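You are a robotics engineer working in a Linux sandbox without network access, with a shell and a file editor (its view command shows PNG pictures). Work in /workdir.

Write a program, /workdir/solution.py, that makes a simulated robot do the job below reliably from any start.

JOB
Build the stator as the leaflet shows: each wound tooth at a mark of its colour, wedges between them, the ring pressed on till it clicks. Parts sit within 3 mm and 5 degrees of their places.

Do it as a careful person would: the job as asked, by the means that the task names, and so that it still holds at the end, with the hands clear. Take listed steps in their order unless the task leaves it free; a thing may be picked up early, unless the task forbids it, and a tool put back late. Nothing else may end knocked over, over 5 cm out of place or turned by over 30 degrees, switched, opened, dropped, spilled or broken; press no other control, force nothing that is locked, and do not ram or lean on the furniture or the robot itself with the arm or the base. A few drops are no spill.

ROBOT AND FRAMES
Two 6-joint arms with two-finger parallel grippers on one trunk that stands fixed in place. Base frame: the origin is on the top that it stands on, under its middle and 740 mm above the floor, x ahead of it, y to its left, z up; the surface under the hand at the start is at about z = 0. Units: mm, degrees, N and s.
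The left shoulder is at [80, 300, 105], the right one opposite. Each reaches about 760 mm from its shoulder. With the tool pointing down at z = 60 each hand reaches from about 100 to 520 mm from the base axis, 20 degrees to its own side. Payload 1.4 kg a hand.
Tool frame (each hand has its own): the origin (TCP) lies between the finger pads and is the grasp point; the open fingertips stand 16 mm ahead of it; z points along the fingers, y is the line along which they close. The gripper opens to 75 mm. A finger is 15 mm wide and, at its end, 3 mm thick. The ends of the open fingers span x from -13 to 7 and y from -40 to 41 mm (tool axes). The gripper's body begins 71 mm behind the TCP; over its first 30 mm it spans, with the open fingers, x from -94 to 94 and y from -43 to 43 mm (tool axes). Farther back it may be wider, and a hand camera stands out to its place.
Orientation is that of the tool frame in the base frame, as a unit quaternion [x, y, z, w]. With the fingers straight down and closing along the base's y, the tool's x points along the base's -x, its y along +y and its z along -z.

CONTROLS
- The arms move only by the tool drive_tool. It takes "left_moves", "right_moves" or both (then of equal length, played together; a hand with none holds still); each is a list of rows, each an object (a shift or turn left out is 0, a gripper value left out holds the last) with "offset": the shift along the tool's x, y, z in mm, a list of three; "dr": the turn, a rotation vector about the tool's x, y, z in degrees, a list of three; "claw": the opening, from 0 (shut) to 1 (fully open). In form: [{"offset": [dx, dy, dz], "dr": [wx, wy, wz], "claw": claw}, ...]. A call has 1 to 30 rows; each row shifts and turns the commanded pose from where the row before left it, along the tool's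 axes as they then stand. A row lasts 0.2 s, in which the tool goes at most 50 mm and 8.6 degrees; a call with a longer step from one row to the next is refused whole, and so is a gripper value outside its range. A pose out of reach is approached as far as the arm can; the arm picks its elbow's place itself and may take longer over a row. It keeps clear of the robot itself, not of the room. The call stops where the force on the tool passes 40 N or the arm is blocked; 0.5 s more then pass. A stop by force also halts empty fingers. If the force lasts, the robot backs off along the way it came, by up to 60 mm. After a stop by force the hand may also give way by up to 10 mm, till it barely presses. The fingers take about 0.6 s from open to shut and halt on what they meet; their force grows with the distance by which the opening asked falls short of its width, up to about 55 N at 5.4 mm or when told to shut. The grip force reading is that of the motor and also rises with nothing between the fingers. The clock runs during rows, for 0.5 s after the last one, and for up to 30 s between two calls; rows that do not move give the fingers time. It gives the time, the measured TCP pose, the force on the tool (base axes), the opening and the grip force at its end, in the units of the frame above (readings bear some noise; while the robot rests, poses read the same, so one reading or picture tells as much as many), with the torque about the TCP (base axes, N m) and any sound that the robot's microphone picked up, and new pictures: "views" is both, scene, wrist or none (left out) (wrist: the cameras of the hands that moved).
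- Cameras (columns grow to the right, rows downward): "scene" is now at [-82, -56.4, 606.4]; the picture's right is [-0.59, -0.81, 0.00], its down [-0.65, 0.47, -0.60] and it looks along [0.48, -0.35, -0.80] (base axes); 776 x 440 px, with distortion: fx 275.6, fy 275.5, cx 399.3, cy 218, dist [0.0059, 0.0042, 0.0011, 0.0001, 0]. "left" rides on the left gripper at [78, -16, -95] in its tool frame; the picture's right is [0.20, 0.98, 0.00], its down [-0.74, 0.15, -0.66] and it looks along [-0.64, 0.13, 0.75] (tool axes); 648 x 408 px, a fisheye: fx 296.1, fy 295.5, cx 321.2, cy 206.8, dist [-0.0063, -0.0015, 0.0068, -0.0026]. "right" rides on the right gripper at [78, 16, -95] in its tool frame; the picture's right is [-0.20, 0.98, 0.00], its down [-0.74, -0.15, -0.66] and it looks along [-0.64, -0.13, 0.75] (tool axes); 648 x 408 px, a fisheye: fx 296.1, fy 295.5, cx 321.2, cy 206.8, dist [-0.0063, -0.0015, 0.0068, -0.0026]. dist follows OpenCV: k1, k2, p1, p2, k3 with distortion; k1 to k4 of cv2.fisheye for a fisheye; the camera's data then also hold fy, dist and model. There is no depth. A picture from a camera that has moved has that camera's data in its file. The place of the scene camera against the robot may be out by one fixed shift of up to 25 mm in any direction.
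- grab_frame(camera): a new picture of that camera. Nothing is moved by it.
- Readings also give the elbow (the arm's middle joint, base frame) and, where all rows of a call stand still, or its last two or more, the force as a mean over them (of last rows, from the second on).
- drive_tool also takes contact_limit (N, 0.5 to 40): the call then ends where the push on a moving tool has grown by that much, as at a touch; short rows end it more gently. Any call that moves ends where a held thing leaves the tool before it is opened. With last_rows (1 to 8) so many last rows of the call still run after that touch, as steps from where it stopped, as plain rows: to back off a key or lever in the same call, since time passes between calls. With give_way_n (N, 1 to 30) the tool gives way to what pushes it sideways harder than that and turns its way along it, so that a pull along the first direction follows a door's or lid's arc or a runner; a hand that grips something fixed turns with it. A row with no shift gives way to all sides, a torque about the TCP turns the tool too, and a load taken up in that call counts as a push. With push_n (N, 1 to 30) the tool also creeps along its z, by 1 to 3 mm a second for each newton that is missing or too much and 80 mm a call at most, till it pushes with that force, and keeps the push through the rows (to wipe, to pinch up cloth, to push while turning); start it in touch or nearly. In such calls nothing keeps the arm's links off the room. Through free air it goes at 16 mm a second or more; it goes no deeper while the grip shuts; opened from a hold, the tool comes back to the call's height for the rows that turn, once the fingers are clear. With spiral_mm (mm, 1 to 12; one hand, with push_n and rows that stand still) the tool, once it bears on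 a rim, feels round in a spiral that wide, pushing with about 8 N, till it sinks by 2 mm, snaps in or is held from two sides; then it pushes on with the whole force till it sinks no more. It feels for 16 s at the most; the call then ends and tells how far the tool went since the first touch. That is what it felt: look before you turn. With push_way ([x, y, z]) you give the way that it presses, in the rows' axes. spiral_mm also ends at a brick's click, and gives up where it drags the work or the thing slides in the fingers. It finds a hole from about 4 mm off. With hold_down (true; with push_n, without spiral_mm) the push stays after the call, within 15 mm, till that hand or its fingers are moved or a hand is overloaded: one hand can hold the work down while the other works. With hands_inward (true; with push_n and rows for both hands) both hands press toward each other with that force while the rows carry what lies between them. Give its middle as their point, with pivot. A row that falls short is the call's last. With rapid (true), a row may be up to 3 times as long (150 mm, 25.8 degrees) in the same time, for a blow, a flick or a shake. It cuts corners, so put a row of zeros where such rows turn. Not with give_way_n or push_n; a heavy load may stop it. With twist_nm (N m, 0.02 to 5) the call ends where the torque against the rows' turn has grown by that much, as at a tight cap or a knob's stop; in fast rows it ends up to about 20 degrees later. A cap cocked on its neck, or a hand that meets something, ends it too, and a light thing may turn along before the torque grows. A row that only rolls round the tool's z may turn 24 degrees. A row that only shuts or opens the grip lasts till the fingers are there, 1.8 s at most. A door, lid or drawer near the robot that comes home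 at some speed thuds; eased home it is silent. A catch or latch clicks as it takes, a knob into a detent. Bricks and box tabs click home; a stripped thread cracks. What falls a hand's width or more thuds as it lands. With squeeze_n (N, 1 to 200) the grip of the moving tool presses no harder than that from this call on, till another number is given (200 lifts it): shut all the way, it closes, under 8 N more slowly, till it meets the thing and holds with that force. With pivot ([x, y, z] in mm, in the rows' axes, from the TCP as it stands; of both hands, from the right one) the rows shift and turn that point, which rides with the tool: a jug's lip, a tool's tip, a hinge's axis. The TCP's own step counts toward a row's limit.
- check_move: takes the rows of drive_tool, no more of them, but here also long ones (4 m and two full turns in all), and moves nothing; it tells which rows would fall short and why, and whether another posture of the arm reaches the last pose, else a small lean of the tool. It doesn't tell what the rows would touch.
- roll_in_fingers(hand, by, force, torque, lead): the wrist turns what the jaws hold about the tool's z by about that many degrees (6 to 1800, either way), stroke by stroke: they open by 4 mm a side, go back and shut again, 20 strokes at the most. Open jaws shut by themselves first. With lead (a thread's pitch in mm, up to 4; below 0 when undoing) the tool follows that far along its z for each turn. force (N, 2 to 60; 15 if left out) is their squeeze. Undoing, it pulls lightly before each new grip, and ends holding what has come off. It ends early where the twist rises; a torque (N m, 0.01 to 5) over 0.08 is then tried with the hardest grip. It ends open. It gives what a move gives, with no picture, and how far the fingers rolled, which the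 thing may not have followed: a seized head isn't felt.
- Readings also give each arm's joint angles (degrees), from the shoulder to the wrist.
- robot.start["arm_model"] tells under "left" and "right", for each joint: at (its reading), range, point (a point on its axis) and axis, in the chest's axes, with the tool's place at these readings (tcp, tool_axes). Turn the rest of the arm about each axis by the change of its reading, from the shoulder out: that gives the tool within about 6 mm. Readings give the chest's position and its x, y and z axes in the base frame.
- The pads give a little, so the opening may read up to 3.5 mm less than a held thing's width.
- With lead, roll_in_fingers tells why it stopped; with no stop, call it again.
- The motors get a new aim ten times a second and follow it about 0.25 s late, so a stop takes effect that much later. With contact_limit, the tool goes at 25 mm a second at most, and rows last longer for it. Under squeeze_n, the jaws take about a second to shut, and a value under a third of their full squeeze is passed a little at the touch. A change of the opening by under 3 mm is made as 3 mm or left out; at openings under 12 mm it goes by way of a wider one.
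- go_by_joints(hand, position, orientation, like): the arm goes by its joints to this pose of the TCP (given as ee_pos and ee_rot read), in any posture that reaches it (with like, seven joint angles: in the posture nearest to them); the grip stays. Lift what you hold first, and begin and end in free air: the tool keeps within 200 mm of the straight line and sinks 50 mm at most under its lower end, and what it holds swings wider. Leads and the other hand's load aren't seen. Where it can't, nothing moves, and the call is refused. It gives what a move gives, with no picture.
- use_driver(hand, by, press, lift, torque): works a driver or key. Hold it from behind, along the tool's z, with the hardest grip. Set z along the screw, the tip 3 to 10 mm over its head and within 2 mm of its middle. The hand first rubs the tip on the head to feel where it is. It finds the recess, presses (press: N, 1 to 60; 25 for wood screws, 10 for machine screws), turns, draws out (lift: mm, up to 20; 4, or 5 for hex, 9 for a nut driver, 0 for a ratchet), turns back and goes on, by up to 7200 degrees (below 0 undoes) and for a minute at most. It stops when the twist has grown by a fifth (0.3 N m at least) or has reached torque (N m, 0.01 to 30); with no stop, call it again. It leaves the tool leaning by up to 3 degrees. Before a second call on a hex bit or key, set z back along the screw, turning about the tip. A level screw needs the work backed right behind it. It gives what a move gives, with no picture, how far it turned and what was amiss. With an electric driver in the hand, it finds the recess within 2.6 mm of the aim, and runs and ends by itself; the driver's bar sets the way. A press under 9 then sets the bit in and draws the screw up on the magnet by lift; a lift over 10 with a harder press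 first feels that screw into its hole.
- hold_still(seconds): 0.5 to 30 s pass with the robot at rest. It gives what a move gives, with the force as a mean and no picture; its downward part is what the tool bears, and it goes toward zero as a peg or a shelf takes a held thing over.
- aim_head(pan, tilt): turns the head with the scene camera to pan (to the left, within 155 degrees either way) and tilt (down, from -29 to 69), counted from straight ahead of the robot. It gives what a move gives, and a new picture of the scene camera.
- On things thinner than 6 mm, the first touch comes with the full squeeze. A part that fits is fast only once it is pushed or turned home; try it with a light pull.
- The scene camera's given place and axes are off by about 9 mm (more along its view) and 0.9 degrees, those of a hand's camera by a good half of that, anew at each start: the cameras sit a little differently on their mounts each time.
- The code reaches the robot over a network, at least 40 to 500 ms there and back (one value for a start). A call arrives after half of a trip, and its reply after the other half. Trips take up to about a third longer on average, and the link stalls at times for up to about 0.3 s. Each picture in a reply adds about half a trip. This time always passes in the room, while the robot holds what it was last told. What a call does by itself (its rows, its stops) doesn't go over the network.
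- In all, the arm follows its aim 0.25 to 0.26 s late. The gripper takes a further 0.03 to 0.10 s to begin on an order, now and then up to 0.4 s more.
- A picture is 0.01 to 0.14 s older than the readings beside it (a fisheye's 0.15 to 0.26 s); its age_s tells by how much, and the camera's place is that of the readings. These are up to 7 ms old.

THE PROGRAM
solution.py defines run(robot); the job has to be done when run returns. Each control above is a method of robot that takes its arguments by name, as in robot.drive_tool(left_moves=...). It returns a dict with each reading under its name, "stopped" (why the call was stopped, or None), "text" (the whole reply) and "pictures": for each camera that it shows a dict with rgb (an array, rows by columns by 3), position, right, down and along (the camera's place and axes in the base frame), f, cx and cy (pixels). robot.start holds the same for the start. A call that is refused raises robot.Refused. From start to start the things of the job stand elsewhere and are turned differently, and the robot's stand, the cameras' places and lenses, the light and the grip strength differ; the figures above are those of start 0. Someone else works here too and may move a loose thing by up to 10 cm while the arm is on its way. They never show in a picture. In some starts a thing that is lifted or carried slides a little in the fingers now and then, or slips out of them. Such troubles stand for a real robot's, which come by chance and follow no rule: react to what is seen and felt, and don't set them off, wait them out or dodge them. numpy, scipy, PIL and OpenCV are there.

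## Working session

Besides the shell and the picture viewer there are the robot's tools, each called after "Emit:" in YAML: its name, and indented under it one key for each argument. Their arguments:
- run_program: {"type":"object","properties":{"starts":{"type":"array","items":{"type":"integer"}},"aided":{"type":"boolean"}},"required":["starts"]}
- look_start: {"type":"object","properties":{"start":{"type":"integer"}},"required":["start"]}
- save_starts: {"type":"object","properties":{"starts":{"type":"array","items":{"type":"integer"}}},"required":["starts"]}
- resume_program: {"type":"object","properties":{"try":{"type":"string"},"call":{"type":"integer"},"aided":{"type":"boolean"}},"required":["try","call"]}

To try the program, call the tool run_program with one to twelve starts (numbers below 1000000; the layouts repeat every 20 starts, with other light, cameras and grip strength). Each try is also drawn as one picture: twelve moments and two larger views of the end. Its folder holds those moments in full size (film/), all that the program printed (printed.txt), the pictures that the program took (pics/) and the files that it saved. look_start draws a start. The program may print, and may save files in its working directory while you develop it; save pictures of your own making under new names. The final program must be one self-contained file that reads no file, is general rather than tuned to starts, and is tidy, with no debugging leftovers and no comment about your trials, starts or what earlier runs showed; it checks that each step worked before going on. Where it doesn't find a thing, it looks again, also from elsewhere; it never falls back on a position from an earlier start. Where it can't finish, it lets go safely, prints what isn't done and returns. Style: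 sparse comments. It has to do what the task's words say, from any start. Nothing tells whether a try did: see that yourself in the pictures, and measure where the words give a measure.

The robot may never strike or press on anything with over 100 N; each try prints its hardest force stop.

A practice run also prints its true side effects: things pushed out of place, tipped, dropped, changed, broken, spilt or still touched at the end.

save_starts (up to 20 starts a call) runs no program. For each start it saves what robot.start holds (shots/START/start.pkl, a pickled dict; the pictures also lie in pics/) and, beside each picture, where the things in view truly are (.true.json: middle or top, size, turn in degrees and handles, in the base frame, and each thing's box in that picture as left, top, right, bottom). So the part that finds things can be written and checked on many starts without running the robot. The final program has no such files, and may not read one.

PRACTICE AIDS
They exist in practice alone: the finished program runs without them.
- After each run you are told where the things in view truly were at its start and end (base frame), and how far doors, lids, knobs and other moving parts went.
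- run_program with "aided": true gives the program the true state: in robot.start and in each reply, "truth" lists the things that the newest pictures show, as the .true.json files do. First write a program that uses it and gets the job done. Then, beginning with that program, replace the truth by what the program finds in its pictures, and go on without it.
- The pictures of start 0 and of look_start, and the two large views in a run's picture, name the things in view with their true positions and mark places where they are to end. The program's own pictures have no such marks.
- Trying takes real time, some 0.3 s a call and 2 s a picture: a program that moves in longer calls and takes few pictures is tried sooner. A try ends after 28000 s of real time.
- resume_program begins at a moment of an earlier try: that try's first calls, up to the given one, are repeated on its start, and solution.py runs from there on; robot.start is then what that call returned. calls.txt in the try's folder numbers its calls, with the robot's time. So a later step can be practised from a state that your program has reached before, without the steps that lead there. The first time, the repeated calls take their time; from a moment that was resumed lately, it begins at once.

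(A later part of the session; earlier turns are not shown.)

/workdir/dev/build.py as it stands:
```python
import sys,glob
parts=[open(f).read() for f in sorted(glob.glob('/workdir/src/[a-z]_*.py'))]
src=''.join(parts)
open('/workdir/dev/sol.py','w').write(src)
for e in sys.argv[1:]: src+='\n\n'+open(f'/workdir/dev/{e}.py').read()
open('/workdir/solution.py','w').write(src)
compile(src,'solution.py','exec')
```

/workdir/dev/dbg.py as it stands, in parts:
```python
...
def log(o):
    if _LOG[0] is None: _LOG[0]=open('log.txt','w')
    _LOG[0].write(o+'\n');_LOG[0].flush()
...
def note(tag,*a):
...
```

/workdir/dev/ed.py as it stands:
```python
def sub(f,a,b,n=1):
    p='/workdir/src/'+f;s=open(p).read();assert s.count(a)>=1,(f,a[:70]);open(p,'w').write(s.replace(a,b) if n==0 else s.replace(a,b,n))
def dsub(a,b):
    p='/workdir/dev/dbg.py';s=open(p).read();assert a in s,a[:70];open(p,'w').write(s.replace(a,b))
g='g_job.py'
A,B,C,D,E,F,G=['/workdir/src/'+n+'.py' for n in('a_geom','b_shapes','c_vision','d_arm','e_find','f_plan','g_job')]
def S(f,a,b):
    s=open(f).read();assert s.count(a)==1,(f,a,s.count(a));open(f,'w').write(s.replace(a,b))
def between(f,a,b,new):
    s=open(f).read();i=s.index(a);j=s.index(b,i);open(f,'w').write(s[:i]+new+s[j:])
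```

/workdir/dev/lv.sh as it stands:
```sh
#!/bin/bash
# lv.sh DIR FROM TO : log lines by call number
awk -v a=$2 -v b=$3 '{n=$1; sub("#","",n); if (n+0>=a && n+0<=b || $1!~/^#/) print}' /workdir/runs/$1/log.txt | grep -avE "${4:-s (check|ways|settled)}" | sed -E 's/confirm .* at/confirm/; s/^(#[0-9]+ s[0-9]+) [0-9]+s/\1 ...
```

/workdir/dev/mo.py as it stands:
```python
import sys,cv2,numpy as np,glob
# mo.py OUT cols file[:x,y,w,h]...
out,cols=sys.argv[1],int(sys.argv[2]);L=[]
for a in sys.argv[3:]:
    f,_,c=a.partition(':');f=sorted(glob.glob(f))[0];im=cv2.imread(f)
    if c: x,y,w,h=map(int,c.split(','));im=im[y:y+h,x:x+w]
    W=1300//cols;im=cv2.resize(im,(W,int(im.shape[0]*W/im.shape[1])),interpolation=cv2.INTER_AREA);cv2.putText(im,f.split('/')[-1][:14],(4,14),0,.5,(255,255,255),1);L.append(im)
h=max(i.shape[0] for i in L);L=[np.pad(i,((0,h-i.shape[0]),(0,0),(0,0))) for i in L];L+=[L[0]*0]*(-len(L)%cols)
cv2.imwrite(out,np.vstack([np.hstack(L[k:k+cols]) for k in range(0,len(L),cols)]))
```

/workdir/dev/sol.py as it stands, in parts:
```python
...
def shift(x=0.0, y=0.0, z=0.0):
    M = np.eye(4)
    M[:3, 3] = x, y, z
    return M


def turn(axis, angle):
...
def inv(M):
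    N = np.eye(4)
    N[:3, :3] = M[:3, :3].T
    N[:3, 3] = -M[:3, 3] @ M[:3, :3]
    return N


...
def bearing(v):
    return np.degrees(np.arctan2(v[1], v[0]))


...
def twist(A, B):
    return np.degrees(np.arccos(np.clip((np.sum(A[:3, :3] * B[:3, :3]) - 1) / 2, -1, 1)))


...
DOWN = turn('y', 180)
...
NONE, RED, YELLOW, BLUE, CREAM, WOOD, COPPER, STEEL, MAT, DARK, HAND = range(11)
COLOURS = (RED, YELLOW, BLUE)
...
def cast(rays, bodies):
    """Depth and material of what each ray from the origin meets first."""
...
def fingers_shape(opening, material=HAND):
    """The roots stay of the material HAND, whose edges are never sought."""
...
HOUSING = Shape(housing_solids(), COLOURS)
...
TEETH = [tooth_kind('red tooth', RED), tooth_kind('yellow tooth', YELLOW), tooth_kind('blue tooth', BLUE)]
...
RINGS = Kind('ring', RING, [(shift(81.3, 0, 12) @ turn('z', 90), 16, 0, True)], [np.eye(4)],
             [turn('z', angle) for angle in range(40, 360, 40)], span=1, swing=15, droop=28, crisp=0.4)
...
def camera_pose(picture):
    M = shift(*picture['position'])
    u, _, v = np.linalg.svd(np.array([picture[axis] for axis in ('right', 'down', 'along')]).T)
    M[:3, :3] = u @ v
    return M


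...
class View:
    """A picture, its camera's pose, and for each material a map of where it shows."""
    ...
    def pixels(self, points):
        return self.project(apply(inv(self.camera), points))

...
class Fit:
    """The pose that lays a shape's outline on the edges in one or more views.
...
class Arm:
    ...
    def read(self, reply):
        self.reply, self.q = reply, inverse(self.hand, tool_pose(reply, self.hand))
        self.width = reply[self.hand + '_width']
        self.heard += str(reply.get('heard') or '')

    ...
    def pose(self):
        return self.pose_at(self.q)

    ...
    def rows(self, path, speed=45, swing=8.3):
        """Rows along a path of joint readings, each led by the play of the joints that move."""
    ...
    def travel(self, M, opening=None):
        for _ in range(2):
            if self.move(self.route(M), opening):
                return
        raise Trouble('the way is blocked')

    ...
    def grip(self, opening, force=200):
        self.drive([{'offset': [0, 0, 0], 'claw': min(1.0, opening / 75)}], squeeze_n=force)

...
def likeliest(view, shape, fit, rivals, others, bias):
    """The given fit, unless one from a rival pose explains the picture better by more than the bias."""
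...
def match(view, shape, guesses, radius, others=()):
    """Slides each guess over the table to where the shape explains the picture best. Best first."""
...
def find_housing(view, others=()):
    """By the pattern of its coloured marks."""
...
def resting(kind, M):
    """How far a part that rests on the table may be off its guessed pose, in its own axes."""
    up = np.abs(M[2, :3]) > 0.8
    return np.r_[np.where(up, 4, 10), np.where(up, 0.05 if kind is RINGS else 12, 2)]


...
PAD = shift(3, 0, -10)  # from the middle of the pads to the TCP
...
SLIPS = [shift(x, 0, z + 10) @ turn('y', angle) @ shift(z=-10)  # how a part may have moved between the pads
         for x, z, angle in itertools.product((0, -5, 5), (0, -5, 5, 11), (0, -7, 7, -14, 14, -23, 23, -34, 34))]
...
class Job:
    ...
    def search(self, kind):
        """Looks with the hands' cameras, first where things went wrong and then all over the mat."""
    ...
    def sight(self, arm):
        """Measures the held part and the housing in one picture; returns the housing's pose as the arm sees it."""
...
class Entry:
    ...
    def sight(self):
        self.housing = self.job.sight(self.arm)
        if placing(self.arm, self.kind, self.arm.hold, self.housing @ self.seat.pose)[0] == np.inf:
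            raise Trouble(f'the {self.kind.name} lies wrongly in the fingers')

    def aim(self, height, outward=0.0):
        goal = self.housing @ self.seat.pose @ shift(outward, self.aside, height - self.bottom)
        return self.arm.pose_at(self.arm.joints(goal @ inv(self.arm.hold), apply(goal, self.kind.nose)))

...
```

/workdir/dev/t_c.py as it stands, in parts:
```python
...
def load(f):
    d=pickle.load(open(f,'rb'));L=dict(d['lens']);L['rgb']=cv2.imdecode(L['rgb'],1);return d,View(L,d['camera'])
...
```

```bash
cd /workdir; R=runs/058_start305; python dev/mo.py a.png 2 $R/s010_inspect.jpg $R/s014_sight.jpg $R/s016_sight.jpg $R/s018_confirm.jpg; ls $R | grep -E "^v0(0|1)" | tr '\n' ' '
```

```text
v001_survey.pkl v004_trouble.pkl v005_survey.pkl v009_confirm.pkl v011_held.pkl v013_held.pkl v017_confirm.pkl v018_confirm.pkl 
```

View /workdir/a.png

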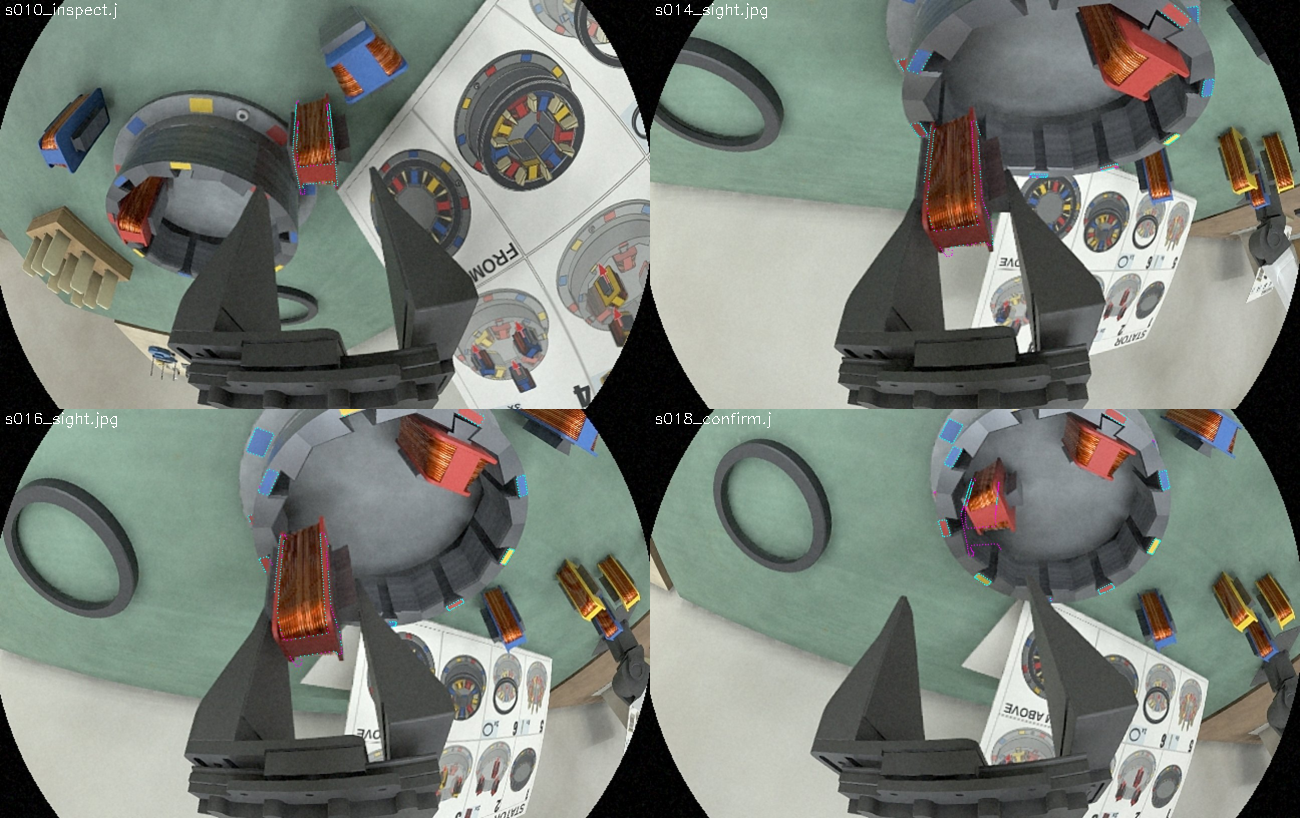

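```bash
cd /workdir; R=runs/058_start305; ls $R/pics | head -30 | tr '\n' ' '; echo; cat $R/pics/$(ls $R/pics | grep json | sed -n 12p) | tr -d ' \n' | cut -c1-700; echo; grep -a " confirm " $R/log.txt | head -4 | cut -c1-120
echo sights; cat runs/058_start*/log.txt runs/056_start*/log.txt | grep -a -E "s (plan|sight)" | awk '$4=="plan"{k=$6=="tooth"?"tooth":$5} $4=="sight"{h[k" "int($5*20)/20]++} END{for(x in h)print x,h[x]}' | sort | tr '\n' ';'
echo; echo confirms; cat runs/058_start*/log.txt runs/056_start*/log.txt | grep -a -E "s (plan|confirm)" | awk '$4=="plan"{k=$6=="tooth"?"tooth":"w"} $4=="confirm"{h[k" "int($7/10)*10]++} END{for(x in h)print x,h[x]}' | sort -k1,1 -k2n| tr '\n' ';'
```

```text
000_left.json 000_left.png 000_right.json 000_right.png 000_scene.json 000_scene.png 002_left.json 002_left.png 004_left.json 004_left.png 006_left.json 006_left.png 011_right.json 011_right.png 013_right.json 013_right.png 015_right.json 015_right.png 018_scene.json 018_scene.png 020_right.json 020_right.png 023_right.json 023_right.png 025_right.json 025_right.png 030_left.json 030_left.png 032_left.json 032_left.png 
{"position":[317.7,-175.2,267.8],"right":[-0.2164,0.9756,0.0352],"down":[0.5814,0.0997,0.8075],"along":[0.7844,0.1953,-0.5889],"f":296.1,"cx":321.2,"cy":206.8,"fy":295.5,"dist":[-0.0063,-0.0015,0.0068,-0.0026],"model":"fisheye","age_s":0.179}

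#65 s9 216s confirm 0.96 58 58 at [0.1 -0.2 -1.5 0.1 0.2 3.6] TRUE r nan z 42.0 dyaw 6 tilt 0
#109 s17 344s confirm 0.96 14 27 at [-1.0 4.6 -12.3 1.7 -4.2 2.0] TRUE r nan z 42.0 dyaw -165 tilt 0
#111 s18 349s confirm 0.94 31 31 at [-2.8 1.9 -0.4 -0.6 -0.2 -2.3] TRUE r nan z 42.0 dyaw -165 tilt 0
#136 s22 393s confirm 0.95 76 76 at [-0.5 -0.3 -0.9 -0.1 -0.1 -1.3] TRUE r nan z 42.0 dyaw 1 tilt 0
sights
ring 0.4 1;ring 0.45 2;ring 0.5 7;ring 0.55 18;ring 0.6 20;ring 0.65 13;ring 0.7 6;ring 0.75 2;tooth 0.35 1;tooth 0.45 1;tooth 0.5 1;tooth 0.6 4;tooth 0.65 7;tooth 0.7 10;tooth 0.75 44;tooth 0.8 81;tooth 0.85 119;tooth 0.9 226;tooth 0.95 63;wedge 0.55 1;wedge 0.6 1;wedge 0.65 1;wedge 0.7 1;wedge 0.75 8;wedge 0.8 23;wedge 0.85 43;wedge 0.9 111;wedge 0.95 166;wedge 1 67;
confirms
tooth 20 1;tooth 30 1;tooth 40 5;tooth 50 16;tooth 60 44;tooth 70 63;tooth 80 55;tooth 90 32;w 60 5;w 70 17;w 80 100;w 90 345;w 100 221;
```

```bash
cd /workdir/dev; cat > t_flip.py <<'E'
from t_c import *
import json
R='/workdir/runs/058_start305'
st=pickle.load(open(R+'/state_65.pkl','rb'))
def pic(n):
    L=json.load(open(R+'/pics/%s.json'%n));L['rgb']=cv2.imread(R+'/pics/%s.png'%n)[:,:,::-1].copy();return L
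names=sorted(f.split('/')[-1][:-4] for f in glob.glob(R+'/pics/*right.png'));print(names[:22])
nom=shift(78,16,-95)
H=shift(*st['state'][12:14])@turn('z',st['state'][14])
d,v=load(R+'/v011_held.pkl')
for n in names[8:16]:
    L=pic(n);C=camera_pose(L)
    v=View(L,C);f=find_housing(v,[])
    if f.score<.3: continue
    v.camera=H@inv(f.pose)@C if abs((bearing(f.pose[:,0])-bearing(H[:,0])+60)%120-60)<10 and 0 else shift(*(H[:3,3]-f.pose[:3,3]))@C
    if np.linalg.norm(v.camera[:2,3]-(410,-19))>200: continue
    print(n,v.camera[:3,3].round())
    kind=TEETH[0];others=[(HOUSING,H)]
    poses=[shift(415,-30)@turn('z',yaw) for yaw in range(0,360,15)]
    G=match(v,kind.shape,poses,35,others)
    print([(round(float(s),2),round(bearing(M[:,0]))) for s,M in G[:12]])
    for s,g in G[:12]:
        fit=Fit([(v,kind.shape)],g,resting(kind,g),others,(8,5,3,2));m=match(v,kind.shape,[fit.pose],0,others)[0][0]
        print('  %.0f -> %.0f score %.2f count %d match %.2f worth %.2f'%(bearing(g[:,0]),bearing(fit.pose[:,0]),fit.score,fit.count,m,m*(.6+.5*fit.score)),fit.pose[:3,3].round())
E
export OMP_NUM_THREADS=1; python t_flip.py
```

```text
['000_right', '011_right', '013_right', '015_right', '020_right', '023_right', '025_right', '042_right', '045_right', '054_right', '060_right', '070_right', '077_right', '082_right', '085_right', '1007_right', '1009_right', '100_right', '1011_right', '1013_right', '1016_right', '1024_right']
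070_right [ 338. -125.  248.]
[(0.02, -45), (0.02, -30), (0.02, -60), (0.01, -15), (0.01, 105), (0.01, 120), (0.01, 150), (0.01, 135), (0.0, 90), (0.0, 165), (0.0, -75), (0.0, 180)]
  -45 -> -45 score 0.00 count 0 match 0.02 worth 0.01 [451.  -2.   0.]
  -30 -> -30 score 0.00 count 0 match 0.02 worth 0.01 [446.  -4.   0.]
  -60 -> -60 score 0.00 count 0 match 0.02 worth 0.01 [455.  -2.   0.]
  -15 -> -15 score 0.00 count 0 match 0.01 worth 0.00 [446.   2.   0.]
  105 -> 105 score 0.00 count 0 match 0.01 worth 0.00 [449.  -2.   0.]
  120 -> 120 score 0.00 count 0 match 0.01 worth 0.00 [445.  -4.   0.]
  150 -> 150 score 0.00 count 0 match 0.01 worth 0.00 [445.   1.   0.]
  135 -> 135 score 0.00 count 0 match 0.00 worth 0.00 [442.  -7.   0.]
  90 -> 90 score 0.00 count 0 match 0.01 worth 0.00 [450.   0.   0.]
  165 -> 165 score 0.00 count 0 match -0.01 worth -0.00 [396. -57.   0.]
  -75 -> -75 score 0.00 count 0 match 0.01 worth 0.00 [454.  -1.   0.]
  180 -> 180 score 0.00 count 0 match -0.00 worth -0.00 [394. -59.   0.]
077_right [ 338. -134.  202.]
[(0.03, 75), (0.03, 90), (0.03, -75), (0.03, 60), (0.03, -60), (0.02, -90), (0.02, 105), (0.02, -45), (0.02, 120), (0.01, -105), (0.02, -30), (0.01, 45)]
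  75 -> 75 score 0.00 count 0 match 0.04 worth 0.02 [474.  -0.   0.]
  90 -> 90 score 0.00 count 0 match 0.02 worth 0.01 [471.   1.   0.]
  -75 -> -75 score 0.00 count 0 match 0.03 worth 0.02 [461.  -0.   0.]
  60 -> 60 score 0.00 count 0 match 0.03 worth 0.02 [475.   2.   0.]
  -60 -> -60 score 0.00 count 0 match 0.03 worth 0.02 [455.  -3.   0.]
  -90 -> -90 score 0.00 count 0 match 0.03 worth 0.02 [468.   0.   0.]
  105 -> 105 score 0.00 count 0 match 0.02 worth 0.01 [458.  -0.   0.]
  -45 -> -45 score 0.00 count 0 match 0.02 worth 0.01 [452.  -5.   0.]
  120 -> 120 score 0.00 count 0 match 0.02 worth 0.01 [451.  -3.   0.]
  -105 -> -105 score 0.00 count 0 match 0.02 worth 0.01 [472.   4.   0.]
  -30 -> -30 score 0.00 count 0 match 0.01 worth 0.01 [445.  -5.   0.]
  45 -> 45 score 0.00 count 0 match 0.02 worth 0.01 [475.   2.   0.]
082_right [ 334. -131.  213.]
[(0.04, -75), (0.03, -60), (0.03, -90), (0.03, -45), (0.02, 90), (0.02, 105), (0.02, 75), (0.02, 120), (0.02, -30), (0.01, 60), (0.01, -105), (0.01, 135)]
  -75 -> -75 score 0.00 count 0 match 0.03 worth 0.02 [458.   5.   0.]
  -60 -> -60 score 0.00 count 0 match 0.03 worth 0.02 [452.   2.   0.]
  -90 -> -90 score 0.00 count 0 match 0.04 worth 0.02 [461.   4.   0.]
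  -45 -> -45 score 0.00 count 0 match 0.03 worth 0.02 [447.  -1.   0.]
  90 -> 90 score 0.00 count 0 match 0.03 worth 0.02 [458.   3.   0.]
  105 -> 105 score 0.00 count 0 match 0.03 worth 0.02 [452.   6.   0.]
  75 -> 75 score 0.00 count 0 match 0.03 worth 0.02 [460.   3.   0.]
  120 -> 120 score 0.00 count 0 match 0.02 worth 0.01 [446.   3.   0.]
  -30 -> -30 score 0.00 count 0 match 0.02 worth 0.01 [441.  -1.   0.]
  60 -> 60 score 0.00 count 0 match 0.02 worth 0.01 [475.  -2.   0.]
  -105 -> -105 score 0.00 count 0 match 0.02 worth 0.01 [465.   2.   0.]
  135 -> 135 score 0.00 count 0 match 0.01 worth 0.00 [440.  -2.   0.]
085_right [284.   4. 194.]
[(0.49, 75), (0.47, 60), (0.44, -105), (0.42, -90), (0.36, 45), (0.37, 90), (0.37, -120), (0.34, -75), (0.26, 30), (0.22, -135), (0.21, 105), (0.21, -60)]
  75 -> 75 score 0.79 count 149 match 0.56 worth 0.56 [407. -33.   2.]
  60 -> 75 score 0.73 count 114 match 0.56 worth 0.54 [408. -34.   1.]
  -105 -> -107 score 0.75 count 134 match 0.55 worth 0.53 [410. -40.  -1.]
  -90 -> -107 score 0.76 count 136 match 0.55 worth 0.54 [409. -40.  -1.]
  45 -> 72 score 0.66 count 125 match 0.55 worth 0.51 [409. -35.   1.]
  90 -> 75 score 0.73 count 115 match 0.55 worth 0.54 [407. -33.   1.]
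  -120 -> -107 score 0.73 count 132 match 0.55 worth 0.53 [409. -40.  -1.]
  -75 -> -100 score 0.56 count 90 match 0.54 worth 0.48 [413. -39.  -5.]
  30 -> 46 score 0.49 count 95 match 0.43 worth 0.37 [412. -43.  -3.]
  -135 -> -108 score 0.71 count 122 match 0.54 worth 0.51 [410. -40.  -1.]
  105 -> 75 score 0.73 count 114 match 0.55 worth 0.53 [407. -33.   1.]
  -60 -> -83 score 0.44 count 79 match 0.41 worth 0.34 [409. -33.   0.]
1007_right [ 394. -141.  255.]
[(0.0, 90), (0.0, 135), (0.0, 75), (0.0, 120), (0.0, -135), (0.0, 60), (0.0, -105), (0.0, -120), (0.0, -45), (0.0, -30), (0.0, 180), (0.0, -60)]
  90 -> 90 score 0.00 count 0 match 0.00 worth 0.00 [450. -22.   0.]
  135 -> 135 score 0.00 count 0 match 0.00 worth 0.00 [401. -16.   0.]
  75 -> 75 score 0.00 count 0 match 0.00 worth 0.00 [432. -63.   0.]
  120 -> 120 score 0.00 count 0 match 0.00 worth 0.00 [461. -17.   0.]
  -135 -> -135 score 0.00 count 0 match 0.00 worth 0.00 [455. -18.   0.]
  60 -> 60 score 0.00 count 0 match 0.00 worth 0.00 [376. -45.   0.]
  -105 -> -105 score 0.00 count 0 match 0.00 worth 0.00 [431. -65.   0.]
  -120 -> -120 score 0.00 count 0 match 0.00 worth 0.00 [417. -64.   0.]
  -45 -> -45 score 0.00 count 0 match 0.00 worth 0.00 [389.  -7.   0.]
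  -30 -> -30 score 0.00 count 0 match 0.00 worth 0.00 [407.  24.   0.]
  180 -> 180 score 0.00 count 0 match 0.00 worth 0.00 [449. -25.  -0.]
  -60 -> -60 score 0.00 count 0 match 0.00 worth 0.00 [389. -13.   0.]
```

```bash
cd /workdir/dev; cat > t_flip2.py <<'E'
from t_c import *
import json,time
def merit(view,shape,fit,rays,evidence,behind):
    depth,label=cast(rays,[(shape,inv(view.camera)@fit.pose)]);return max(1,evidence[(label==shape.keys[0])&(depth<behind)].sum())
for R in sys.argv[2:]:
    R='/workdir/runs/'+R
    st=pickle.load(open(sorted(glob.glob(R+'/state_*.pkl'))[0],'rb'))
    fs=sorted([f for f in glob.glob(R+'/pics/*.png') if 'scene' not in f],key=lambda f:int(f.split('/')[-1].split('_')[0]))[12:int(sys.argv[1])]
    o=[]
    for f in fs:
        L=json.load(open(f[:-3]+'json'));L['rgb']=cv2.imread(f)[:,:,::-1].copy();mount=st['arms']['right' in f][0]
        v=View(L,mount,[(fingers_shape(38.2),inv(mount))])
        uv=v.pixels(np.array([[0,0,10.]]))[0].astype(int)
        amt=[v.maps[c][uv[1]-60:uv[1]+60,uv[0]-50:uv[0]+50].mean() for c in COLOURS]
        if v.maps[COPPER][uv[1]-60:uv[1]+60,uv[0]-50:uv[0]+50].mean()<.15: continue
        kind=TEETH[int(np.argmax(amt))];fits=[]
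        for flip in (0,180):
            hold=inv(kind.grips[0][0]@turn('z',flip)@DOWN@PAD)
            fit=Fit([(v,kind.shape)],hold,(3,3,4,3,3,3))
            fits.append(likeliest(v,kind.shape,fit,[s@hold for s in SLIPS],[],1.0))
        if max(x.score for x in fits)<.5: continue
        fits.sort(key=lambda x:-x.score)
        b=likeliest(v,kind.shape,fits[1],[fits[0].pose],[],1.15);c=likeliest(v,kind.shape,fits[0],[fits[1].pose],[],1.15)
        o.append('%s:%.0f/%.0f%s%s'%(f.split('/')[-1].split('_')[0],100*fits[0].score,100*fits[1].score,'' if b is not fits[1] else ' MISSED','' if c is fits[0] else ' FALSE'))
    print(R[-3:],' '.join(o))
E
export OMP_NUM_THREADS=1; (python t_flip2.py 70 058_start305 058_start300 058_start303 &  python t_flip2.py 70 058_start314 058_start317 058_start309; wait)
```

```text
314 051:89/50 056:85/47 082:85/73 085:80/45 107:83/54 112:81/53 129:86/73 134:85/70 156:89/61 169:90/66 174:93/69 178:92/70 190:93/70 196:91/62 221:91/49 231:81/51 249:84/55 256:73/46 275:92/55 284:88/51 300:91/80 309:88/60
317 050:86/69 055:84/46 071:91/74 076:88/50 103:89/77 108:87/78 131:95/85 136:97/86 154:90/77 162:92/73 168:91/75 173:91/70 190:86/68 194:88/67 209:84/69 213:75/62 228:88/70 231:89/69 237:92/72 242:93/70 259:96/79 263:97/73
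309 051:85/56 054:81/39 073:87/74 077:86/35 607:87/55 610:84/44 634:90/81 639:82/77 655:93/81 659:94/80 683:88/74 687:92/74 707:80/69 711:64/7 724:91/70 729:86/69 747:84/39 754:82/8
305 070:87/71 077:83/64 100:88/41 107:89/10 119:86/16 129:89/13 148:85/55 154:83/53 226:87/77 233:92/50 248:89/70 252:91/71 269:81/45 279:81/20 283:77/19 300:85/64 304:76/42 325:89/55 331:93/51 338:93/51 349:91/47 356:93/48 365:89/47 372:93/51 379:94/51 384:98/50 400:90/73 406:91/75
300 051:81/59 059:85/47 076:88/77 081:82/64 107:87/63 112:91/63 130:91/63 134:91/68 164:95/38 172:95/69 190:96/77 209:91/82 214:89/81 230:91/71 235:90/70 255:81/62 259:83/64 279:92/74 284:87/76
303 058:91/67 064:91/67 081:87/72 086:86/46 426:90/77 431:86/75 452:98/74 457:94/71 470:93/75 474:92/74 496:91/82 517:95/76 521:97/82 537:92/82 540:91/82 564:93/71 567:94/67 583:94/83 586:95/84 MISSED
```

```bash
cd /workdir; bash dev/lv.sh 058_start314 588 630 "s (check|ways)" 130 | head -40; echo; bash dev/lv.sh 058_start301 520 1002 "s (check|ways|settled|plan|sight|down|rack|grip|jump|held)" 120 | grep -v "out of reach" | awk '{$2=""; print}' | head -100
```

```text
#588 s82 settled 4 [-0.6 0.0 0.6] [6.0 1.6 2.2]
#595 s82 settled 5 [-0.8 -0.5 -0.9] [1.6 -0.1 0.1]
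#595 s82 regrip [-0.4 -0.6 -1.4]
   #597 stopped in row 3 (right hand): the held thing left the tool; the commanded pose is now the measured one
#602 s82 settled 5 [3.5 0.6 2.7] [0.1 -0.8 9.6]
#602 s82 down depth 51.5 of 52.0 nose [-1.5 2.6] rot [2.9 -2.5 0.1] F [0.1 -0.8 9.6]
#602 s82 regrip 23.90 51.46
#607 s83 confirm [1.9 -0.3 -0.0 0.0 -0.0 0.2] TRUE r 1.4 z 47.0 dyaw 1 tilt 0
#614 s83 settled 5 [0.4 -0.8 1.4] [4.8 1.9 1.4]
#621 s83 settled 5 [-0.1 -0.8 0.2] [-2.9 -0.7 -2.9]
#621 s83 regrip [0.4 -0.8 -0.3]
   #622 stopped in row 1 (right hand): the held thing left the tool; the commanded pose is now the measured one
#622 s83 down depth 43.1 of 52.0 nose [5.2 3.5] rot [4.1 -2.9 -0.5] F [-2.3 -0.7 -1.5]
#622 s83 regrip 0.00 43.11
#625 s84 confirm [1.4 -0.3 -0.0 0.0 0.0 -1.2] TRUE r 1.4 z 47.0 dyaw -1 tilt 0
#627 s85 confirm [0.4 -0.1 0.0 0.0 0.0 0.1] TRUE r -0.3 z 47.0 dyaw 1 tilt 0
#629 s86 confirm [1.0 0.4 -0.0 -0.0 0.0 -0.4] TRUE r 1.5 z 47.0 dyaw 1 tilt 0

#570  confirm [0.4 0.3 -0.0 -0.1 0.0 -2.3] TRUE r -1.3 z 47.0 dyaw -0 tilt 0
#572  confirm [-1.5 0.7 -0.0 -0.0 -0.0 -2.0] TRUE r -1.3 z 47.0 dyaw -0 tilt 0
#575  confirm [-1.5 0.4 0.1 -0.0 -0.0 -2.0] TRUE r -1.3 z 47.0 dyaw -0 tilt 0
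#601  confirm [2.1 -0.3 0.0 0.0 -0.0 -3.2] TRUE r 1.9 z 47.0 dyaw -2 tilt 0
#606  regrip [-0.5 0.3 -0.3]
#609  regrip 24.10 51.30
#612  confirm [1.0 -0.4 0.0 0.0 -0.0 -2.0] TRUE r 0.5 z 47.0 dyaw -0 tilt 0
#640  confirm [-7.3 -0.0 -0.0 -0.1 -0.1 -0.4] TRUE r -7.4 z 47.0 dyaw 2 tilt 0
#649  regrip [0.1 -0.7 -1.2]
#656  regrip 24.00 52.18
#659  confirm [-2.5 -0.3 0.0 0.0 -0.0 0.4] TRUE r -2.3 z 47.0 dyaw 2 tilt 0
#663  regrip [-1.4 1.1 0.4]
#667  regrip 24.10 49.20
#670  confirm [2.3 -0.6 0.0 0.0 0.0 -0.2] TRUE r 2.7 z 47.0 dyaw 2 tilt 0
#679  regrip [1.0 -0.6 0.5]
#687  regrip 25.20 51.09
#690  confirm [2.1 -0.7 0.0 0.0 0.0 0.6] TRUE r 1.7 z 47.0 dyaw 3 tilt 0
#699  regrip [-0.5 -1.1 -0.6]
#707  regrip 24.00 51.36
#710  confirm [-0.7 -0.2 0.0 0.0 -0.0 0.4] TRUE r -0.3 z 47.0 dyaw 3 tilt 0
#712  confirm [0.4 -0.5 0.0 0.0 0.0 0.1] TRUE r -0.2 z 47.0 dyaw 3 tilt 0
#714  confirm [0.6 -1.1 -0.0 0.1 0.0 1.4] TRUE r 0.4 z 47.0 dyaw 4 tilt 0
#716  confirm [0.7 0.0 0.0 0.0 0.0 -0.0] TRUE r 0.4 z 47.0 dyaw 2 tilt 0
#718  confirm [-2.0 0.3 0.0 -0.0 0.0 -1.4] TRUE r -1.8 z 47.0 dyaw -0 tilt 0
#719  confirm [-1.8 0.3 0.0 -0.0 0.0 -1.4] TRUE r -1.8 z 47.0 dyaw -0 tilt 0
#722  regrip [-0.3 -0.4 -1.0]
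#725  regrip 24.00 49.15
#728  confirm [-1.1 0.1 0.0 0.0 -0.0 -1.6] TRUE r -0.8 z 47.0 dyaw -0 tilt 0
#730  confirm [1.3 0.2 0.0 -0.0 -0.0 -1.5] TRUE r 1.5 z 47.0 dyaw -0 tilt 0
#732  confirm [-0.6 -0.1 0.0 0.0 0.0 0.6] TRUE r -0.3 z 47.0 dyaw 3 tilt 0
#734  confirm [0.7 -1.2 0.0 0.1 0.0 1.5] TRUE r 0.4 z 47.0 dyaw 4 tilt 0
#737  confirm [1.3 0.1 0.0 -0.0 0.0 -0.7]
#739  confirm [-0.3 -0.1 0.0 -0.0 -0.0 -0.6]
#741  confirm [1.4 -1.0 -0.0 0.1 0.0 0.7] TRUE r 2.3 z 47.0 dyaw 2 tilt 0
#743  inspect 0.53 [569.0 -177.7 7.5] yaw 0 tilt 0 up [0.0 0.0] moved 16
#747  inspect 0.53 [567.9 -177.6 7.5] yaw 0 tilt 0 up [0.0 0.0] moved 1
#749  closer 0.48 0.70 [0.3 0.6 -5.5 0.6]
#752  table -4.57 [1.1 -0.2 8.3]
#776  confirm [1.0 -0.1 0.0 -0.0 0.0 0.5]
#778  confirm [-1.5 -0.5 -0.0 0.0 -0.0 -0.6]
#780  confirm [1.7 -0.7 -0.0 0.0 0.0 0.9] TRUE r 1.6 z 47.0 dyaw 1 tilt 0
#781  confirm [1.6 -0.7 -0.0 0.0 0.0 1.2] TRUE r 1.6 z 47.0 dyaw 1 tilt 0
#791  regrip [0.8 -0.3 -1.0]
#796  regrip 24.10 52.19
#800  confirm [2.3 -1.1 -0.0 0.1 0.0 -0.1] TRUE r 2.5 z 47.0 dyaw 0 tilt 0
#815  regrip [1.0 2.2 -1.1]
#817  regrip 24.00 51.42
#821  confirm [2.6 -1.2 -0.0 0.1 0.0 -0.2] TRUE r 2.4 z 47.0 dyaw 0 tilt 0
#837  regrip [1.3 0.1 -5.9]
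#841  confirm [2.7 -1.1 -0.0 0.1 0.0 -0.1] TRUE r 2.4 z 47.0 dyaw 0 tilt 0
#852  regrip [-0.2 -0.3 -0.0]
#856  regrip 24.50 49.86
#860  confirm [2.6 -0.8 -0.0 0.0 0.0 0.6] TRUE r 2.5 z 47.0 dyaw 2 tilt 0
#868  regrip [1.0 0.6 -0.9]
#876  regrip 24.00 52.45
#880  confirm [2.3 -0.7 -0.0 0.0 0.0 -0.5] TRUE r 2.5 z 47.0 dyaw 0 tilt 0
#891  regrip [0.5 11.4 8.6]
#895  confirm [2.6 -0.4 -0.0 0.0 0.0 -0.3] TRUE r 2.5 z 47.0 dyaw 0 tilt 0
#913  regrip [0.7 6.0 1.2]
#915  confirm [2.6 -0.6 -0.0 0.0 0.0 -0.4] TRUE r 2.5 z 47.0 dyaw 0 tilt 0
#933  regrip [-1.4 2.6 -4.3]
#935  trouble a wedge does not stay in its place @[399.6 0.5 113.5]
#937  confirm [2.6 -0.6 -0.0 0.0 0.0 0.2] TRUE r 2.5 z 47.0 dyaw 0 tilt 0
#938  confirm [2.6 -0.5 -0.0 0.0 0.0 -0.2] TRUE r 2.5 z 47.0 dyaw 0 tilt 0
#953  regrip [-1.6 -0.9 -1.1]
#957  in row 2 (right hand): the held thing left the tool; the commanded pose is now the measured one
#963  regrip 0.00 46.11
#966  confirm [1.5 0.2 0.0 -0.0 0.0 2.0] TRUE r 1.2 z 47.0 dyaw 3 tilt 0
#970  confirm [0.5 -1.5 -0.0 0.1 -0.0 1.7]
#973  confirm [0.2 0.2 0.0 -0.0 -0.0 0.0] TRUE r 0.2 z 47.0 dyaw 1 tilt 0
#975  confirm [-0.2 0.0 -0.0 0.0 -0.0 0.5] TRUE r -0.4 z 47.0 dyaw 2 tilt 0
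#977  confirm [0.7 -0.7 -0.0 0.0 0.0 1.5] TRUE r 0.3 z 47.0 dyaw 3 tilt 0
#979  confirm [-1.0 0.3 0.0 -0.0 0.0 -1.0] TRUE r -0.7 z 47.0 dyaw -1 tilt 0
#981  confirm [-0.6 0.0 0.0 0.0 0.0 -1.1] TRUE r -0.3 z 47.0 dyaw 0 tilt 0
#983  confirm [0.8 0.2 0.0 -0.0 -0.0 -1.7] TRUE r 1.4 z 47.0 dyaw -1 tilt 0
#986  ring 0.71 0.68 at [-0.5 -1.4 -0.6 -0.4 -0.4 -0.0] dH [0.9 0.1 -1.3]
#989  stance left 9.86 [-23.1 20.9 88.5 67.0 -10.2 23.1] [69.2 42.4 19.6]
#991  ring 0.66 0.87 at [-0.3 -1.1 -1.4 0.2 -0.4 0.0] dH [-0.8 -0.8 -0.9]
#993  stance right 10.15 [32.2 22.1 86.3 61.7 9.9 -63.6] [-70.0 -43.1 22.7]
#994  press 1 [0.3 0.9 2.9 -1.1 1.0 3.8] [-1.6 -0.1 4.0 1.6 -0.7 6.2] None
#995  press 4 [0.1 0.8 2.4 0.7 0.8 7.2] [-0.3 -1.8 2.5 -0.4 -1.0 9.3] None
#996  snap
#996  press 8 [0.7 1.9 0.9 0.3 0.6 10.8] [-1.6 -0.4 0.9 -0.7 -1.9 10.4] snap
#1002  end filled [3, 3, 3, 9, 1] clicked True t 1409 tooth min [-0.4 -0.7 0.0 -2.0 0.0] max [0.5 1.0 0.0 4.0 0.0]
```

```bash
cd /workdir/dev; cat > p3.py <<'E'
from ed import *
between(G,"        if fit.score < kind.crisp:\n","        note('held'",'''        for hold in [arm.hold] + [arm.hold @ turn('z', 180)] * (kind is not RINGS):  # it may be back to front
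            if fit.score < kind.crisp:
                fit = likeliest(view, kind.shape, fit, [arm.pose @ slip @ hold for slip in SLIPS], others, 1.15)
''')
S(B,"crisp=0.55,","crisp=0.93,")
S(B,"droop=8, crisp=0.93, least","droop=8, least")
S(G,'''        self.housing = self.job.sight(self.arm)
''','''        before, self.housing = self.arm.hold, self.job.sight(self.arm)
''')
S(G,'''lies wrongly in the fingers')
''','''lies wrongly in the fingers')
        if twist(before, self.arm.hold) > 60:
            self.arm.travel(self.aim(self.top))
            self.housing = self.job.sight(self.arm)
''')
S(G,"        if fit.score < 0.3:\n            return place, None, False","        if fit.score < 0.36:\n            return place, None, False")
S(G,"        if abs(arm.width - arm.span) < 4:\n","        if abs(arm.width - arm.span) < 4:\n            arm.grip(0)\n")
E
python p3.py; python build.py dbg; cd ..; python - <<'E'
import glob,re,numpy as np
n=0;rows=[]
for f in sorted(glob.glob('runs/0[345]*_start*/log.txt')):
    L=open(f,errors='ignore').read().split('\n');H=None;P=None;n+=1
    for l in L:
        m=re.search(r'state \[(.*)\]',l)
        if m: H=np.array(m[1].split(),float)[12:14]
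        m=re.search(r' plan (.*?) \[(\S+) (\S+)\] .*-> (\w+)',l)
        if m: P=np.array([m[2],m[3]],float);to=m[4]
        m=re.search(r'trouble the (.*) has slipped out @\[(\S+) (\S+) (\S+)\]',l)
        if m and H is not None and P is not None:
            p=np.array([m[2],m[3]],float);rows.append((np.linalg.norm(p-P),np.linalg.norm(p-H),np.linalg.norm(P-H),float(m[4]),m[1],f[5:17],to))
print(n,len(rows),'at pick',sum(r[0]<25 for r in rows))
for r in sorted(rows):
    if r[0]>=25: print('%.0f from pick, %.0f from housing of %.0f, z %.0f %s %s %s'%r)
E
```

```text
159 65 at pick 37
39 from pick, 384 from housing of 367, z 148 yellow tooth 051_start190 seat
57 from pick, 161 from housing of 202, z 149 red tooth 044_start129 table
61 from pick, 240 from housing of 235, z 128 blue tooth 055_start242 table
65 from pick, 329 from housing of 324, z 110 yellow tooth 054_start228 seat
65 from pick, 328 from housing of 340, z 149 yellow tooth 043_start104 seat
75 from pick, 185 from housing of 233, z 103 red tooth 044_start129 table
79 from pick, 275 from housing of 304, z 112 ring 050_start161 seat
80 from pick, 300 from housing of 268, z 79 ring 056_start273 seat
81 from pick, 181 from housing of 261, z 112 ring 049_start151 seat
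81 from pick, 296 from housing of 261, z 122 ring 041_start93/ seat
114 from pick, 205 from housing of 262, z 148 red tooth 051_start190 table
117 from pick, 270 from housing of 387, z 160 blue tooth 043_start105 seat
120 from pick, 262 from housing of 285, z 153 red tooth 055_start249 table
122 from pick, 319 from housing of 387, z 119 yellow tooth 055_start240 table
122 from pick, 90 from housing of 210, z 164 yellow tooth 037_start64/ seat
124 from pick, 265 from housing of 286, z 151 red tooth 044_start129 table
170 from pick, 204 from housing of 373, z 136 yellow tooth 051_start192 table
173 from pick, 355 from housing of 198, z 72 blue tooth 058_start305 table
180 from pick, 93 from housing of 273, z 156 blue tooth 058_start301 seat
214 from pick, 135 from housing of 342, z 155 yellow tooth 049_start141 seat
217 from pick, 101 from housing of 312, z 161 yellow tooth 055_start240 seat
232 from pick, 196 from housing of 129, z 95 blue tooth 049_start151 table
242 from pick, 221 from housing of 277, z 66 red tooth 041_start93/ table
257 from pick, 102 from housing of 344, z 177 wedge 056_start272 seat
287 from pick, 196 from housing of 383, z 147 yellow tooth 044_start124 table
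287 from pick, 118 from housing of 405, z 158 blue tooth 050_start162 seat
348 from pick, 47 from housing of 305, z 96 ring 032_start54/ seat
519 from pick, 389 from housing of 130, z 118 red tooth 056_start232 table
```

```bash
cd /workdir; python dev/build.py dbg x_wdrop; cp -r src /tmp/src_059
```

```text
(no output)
```

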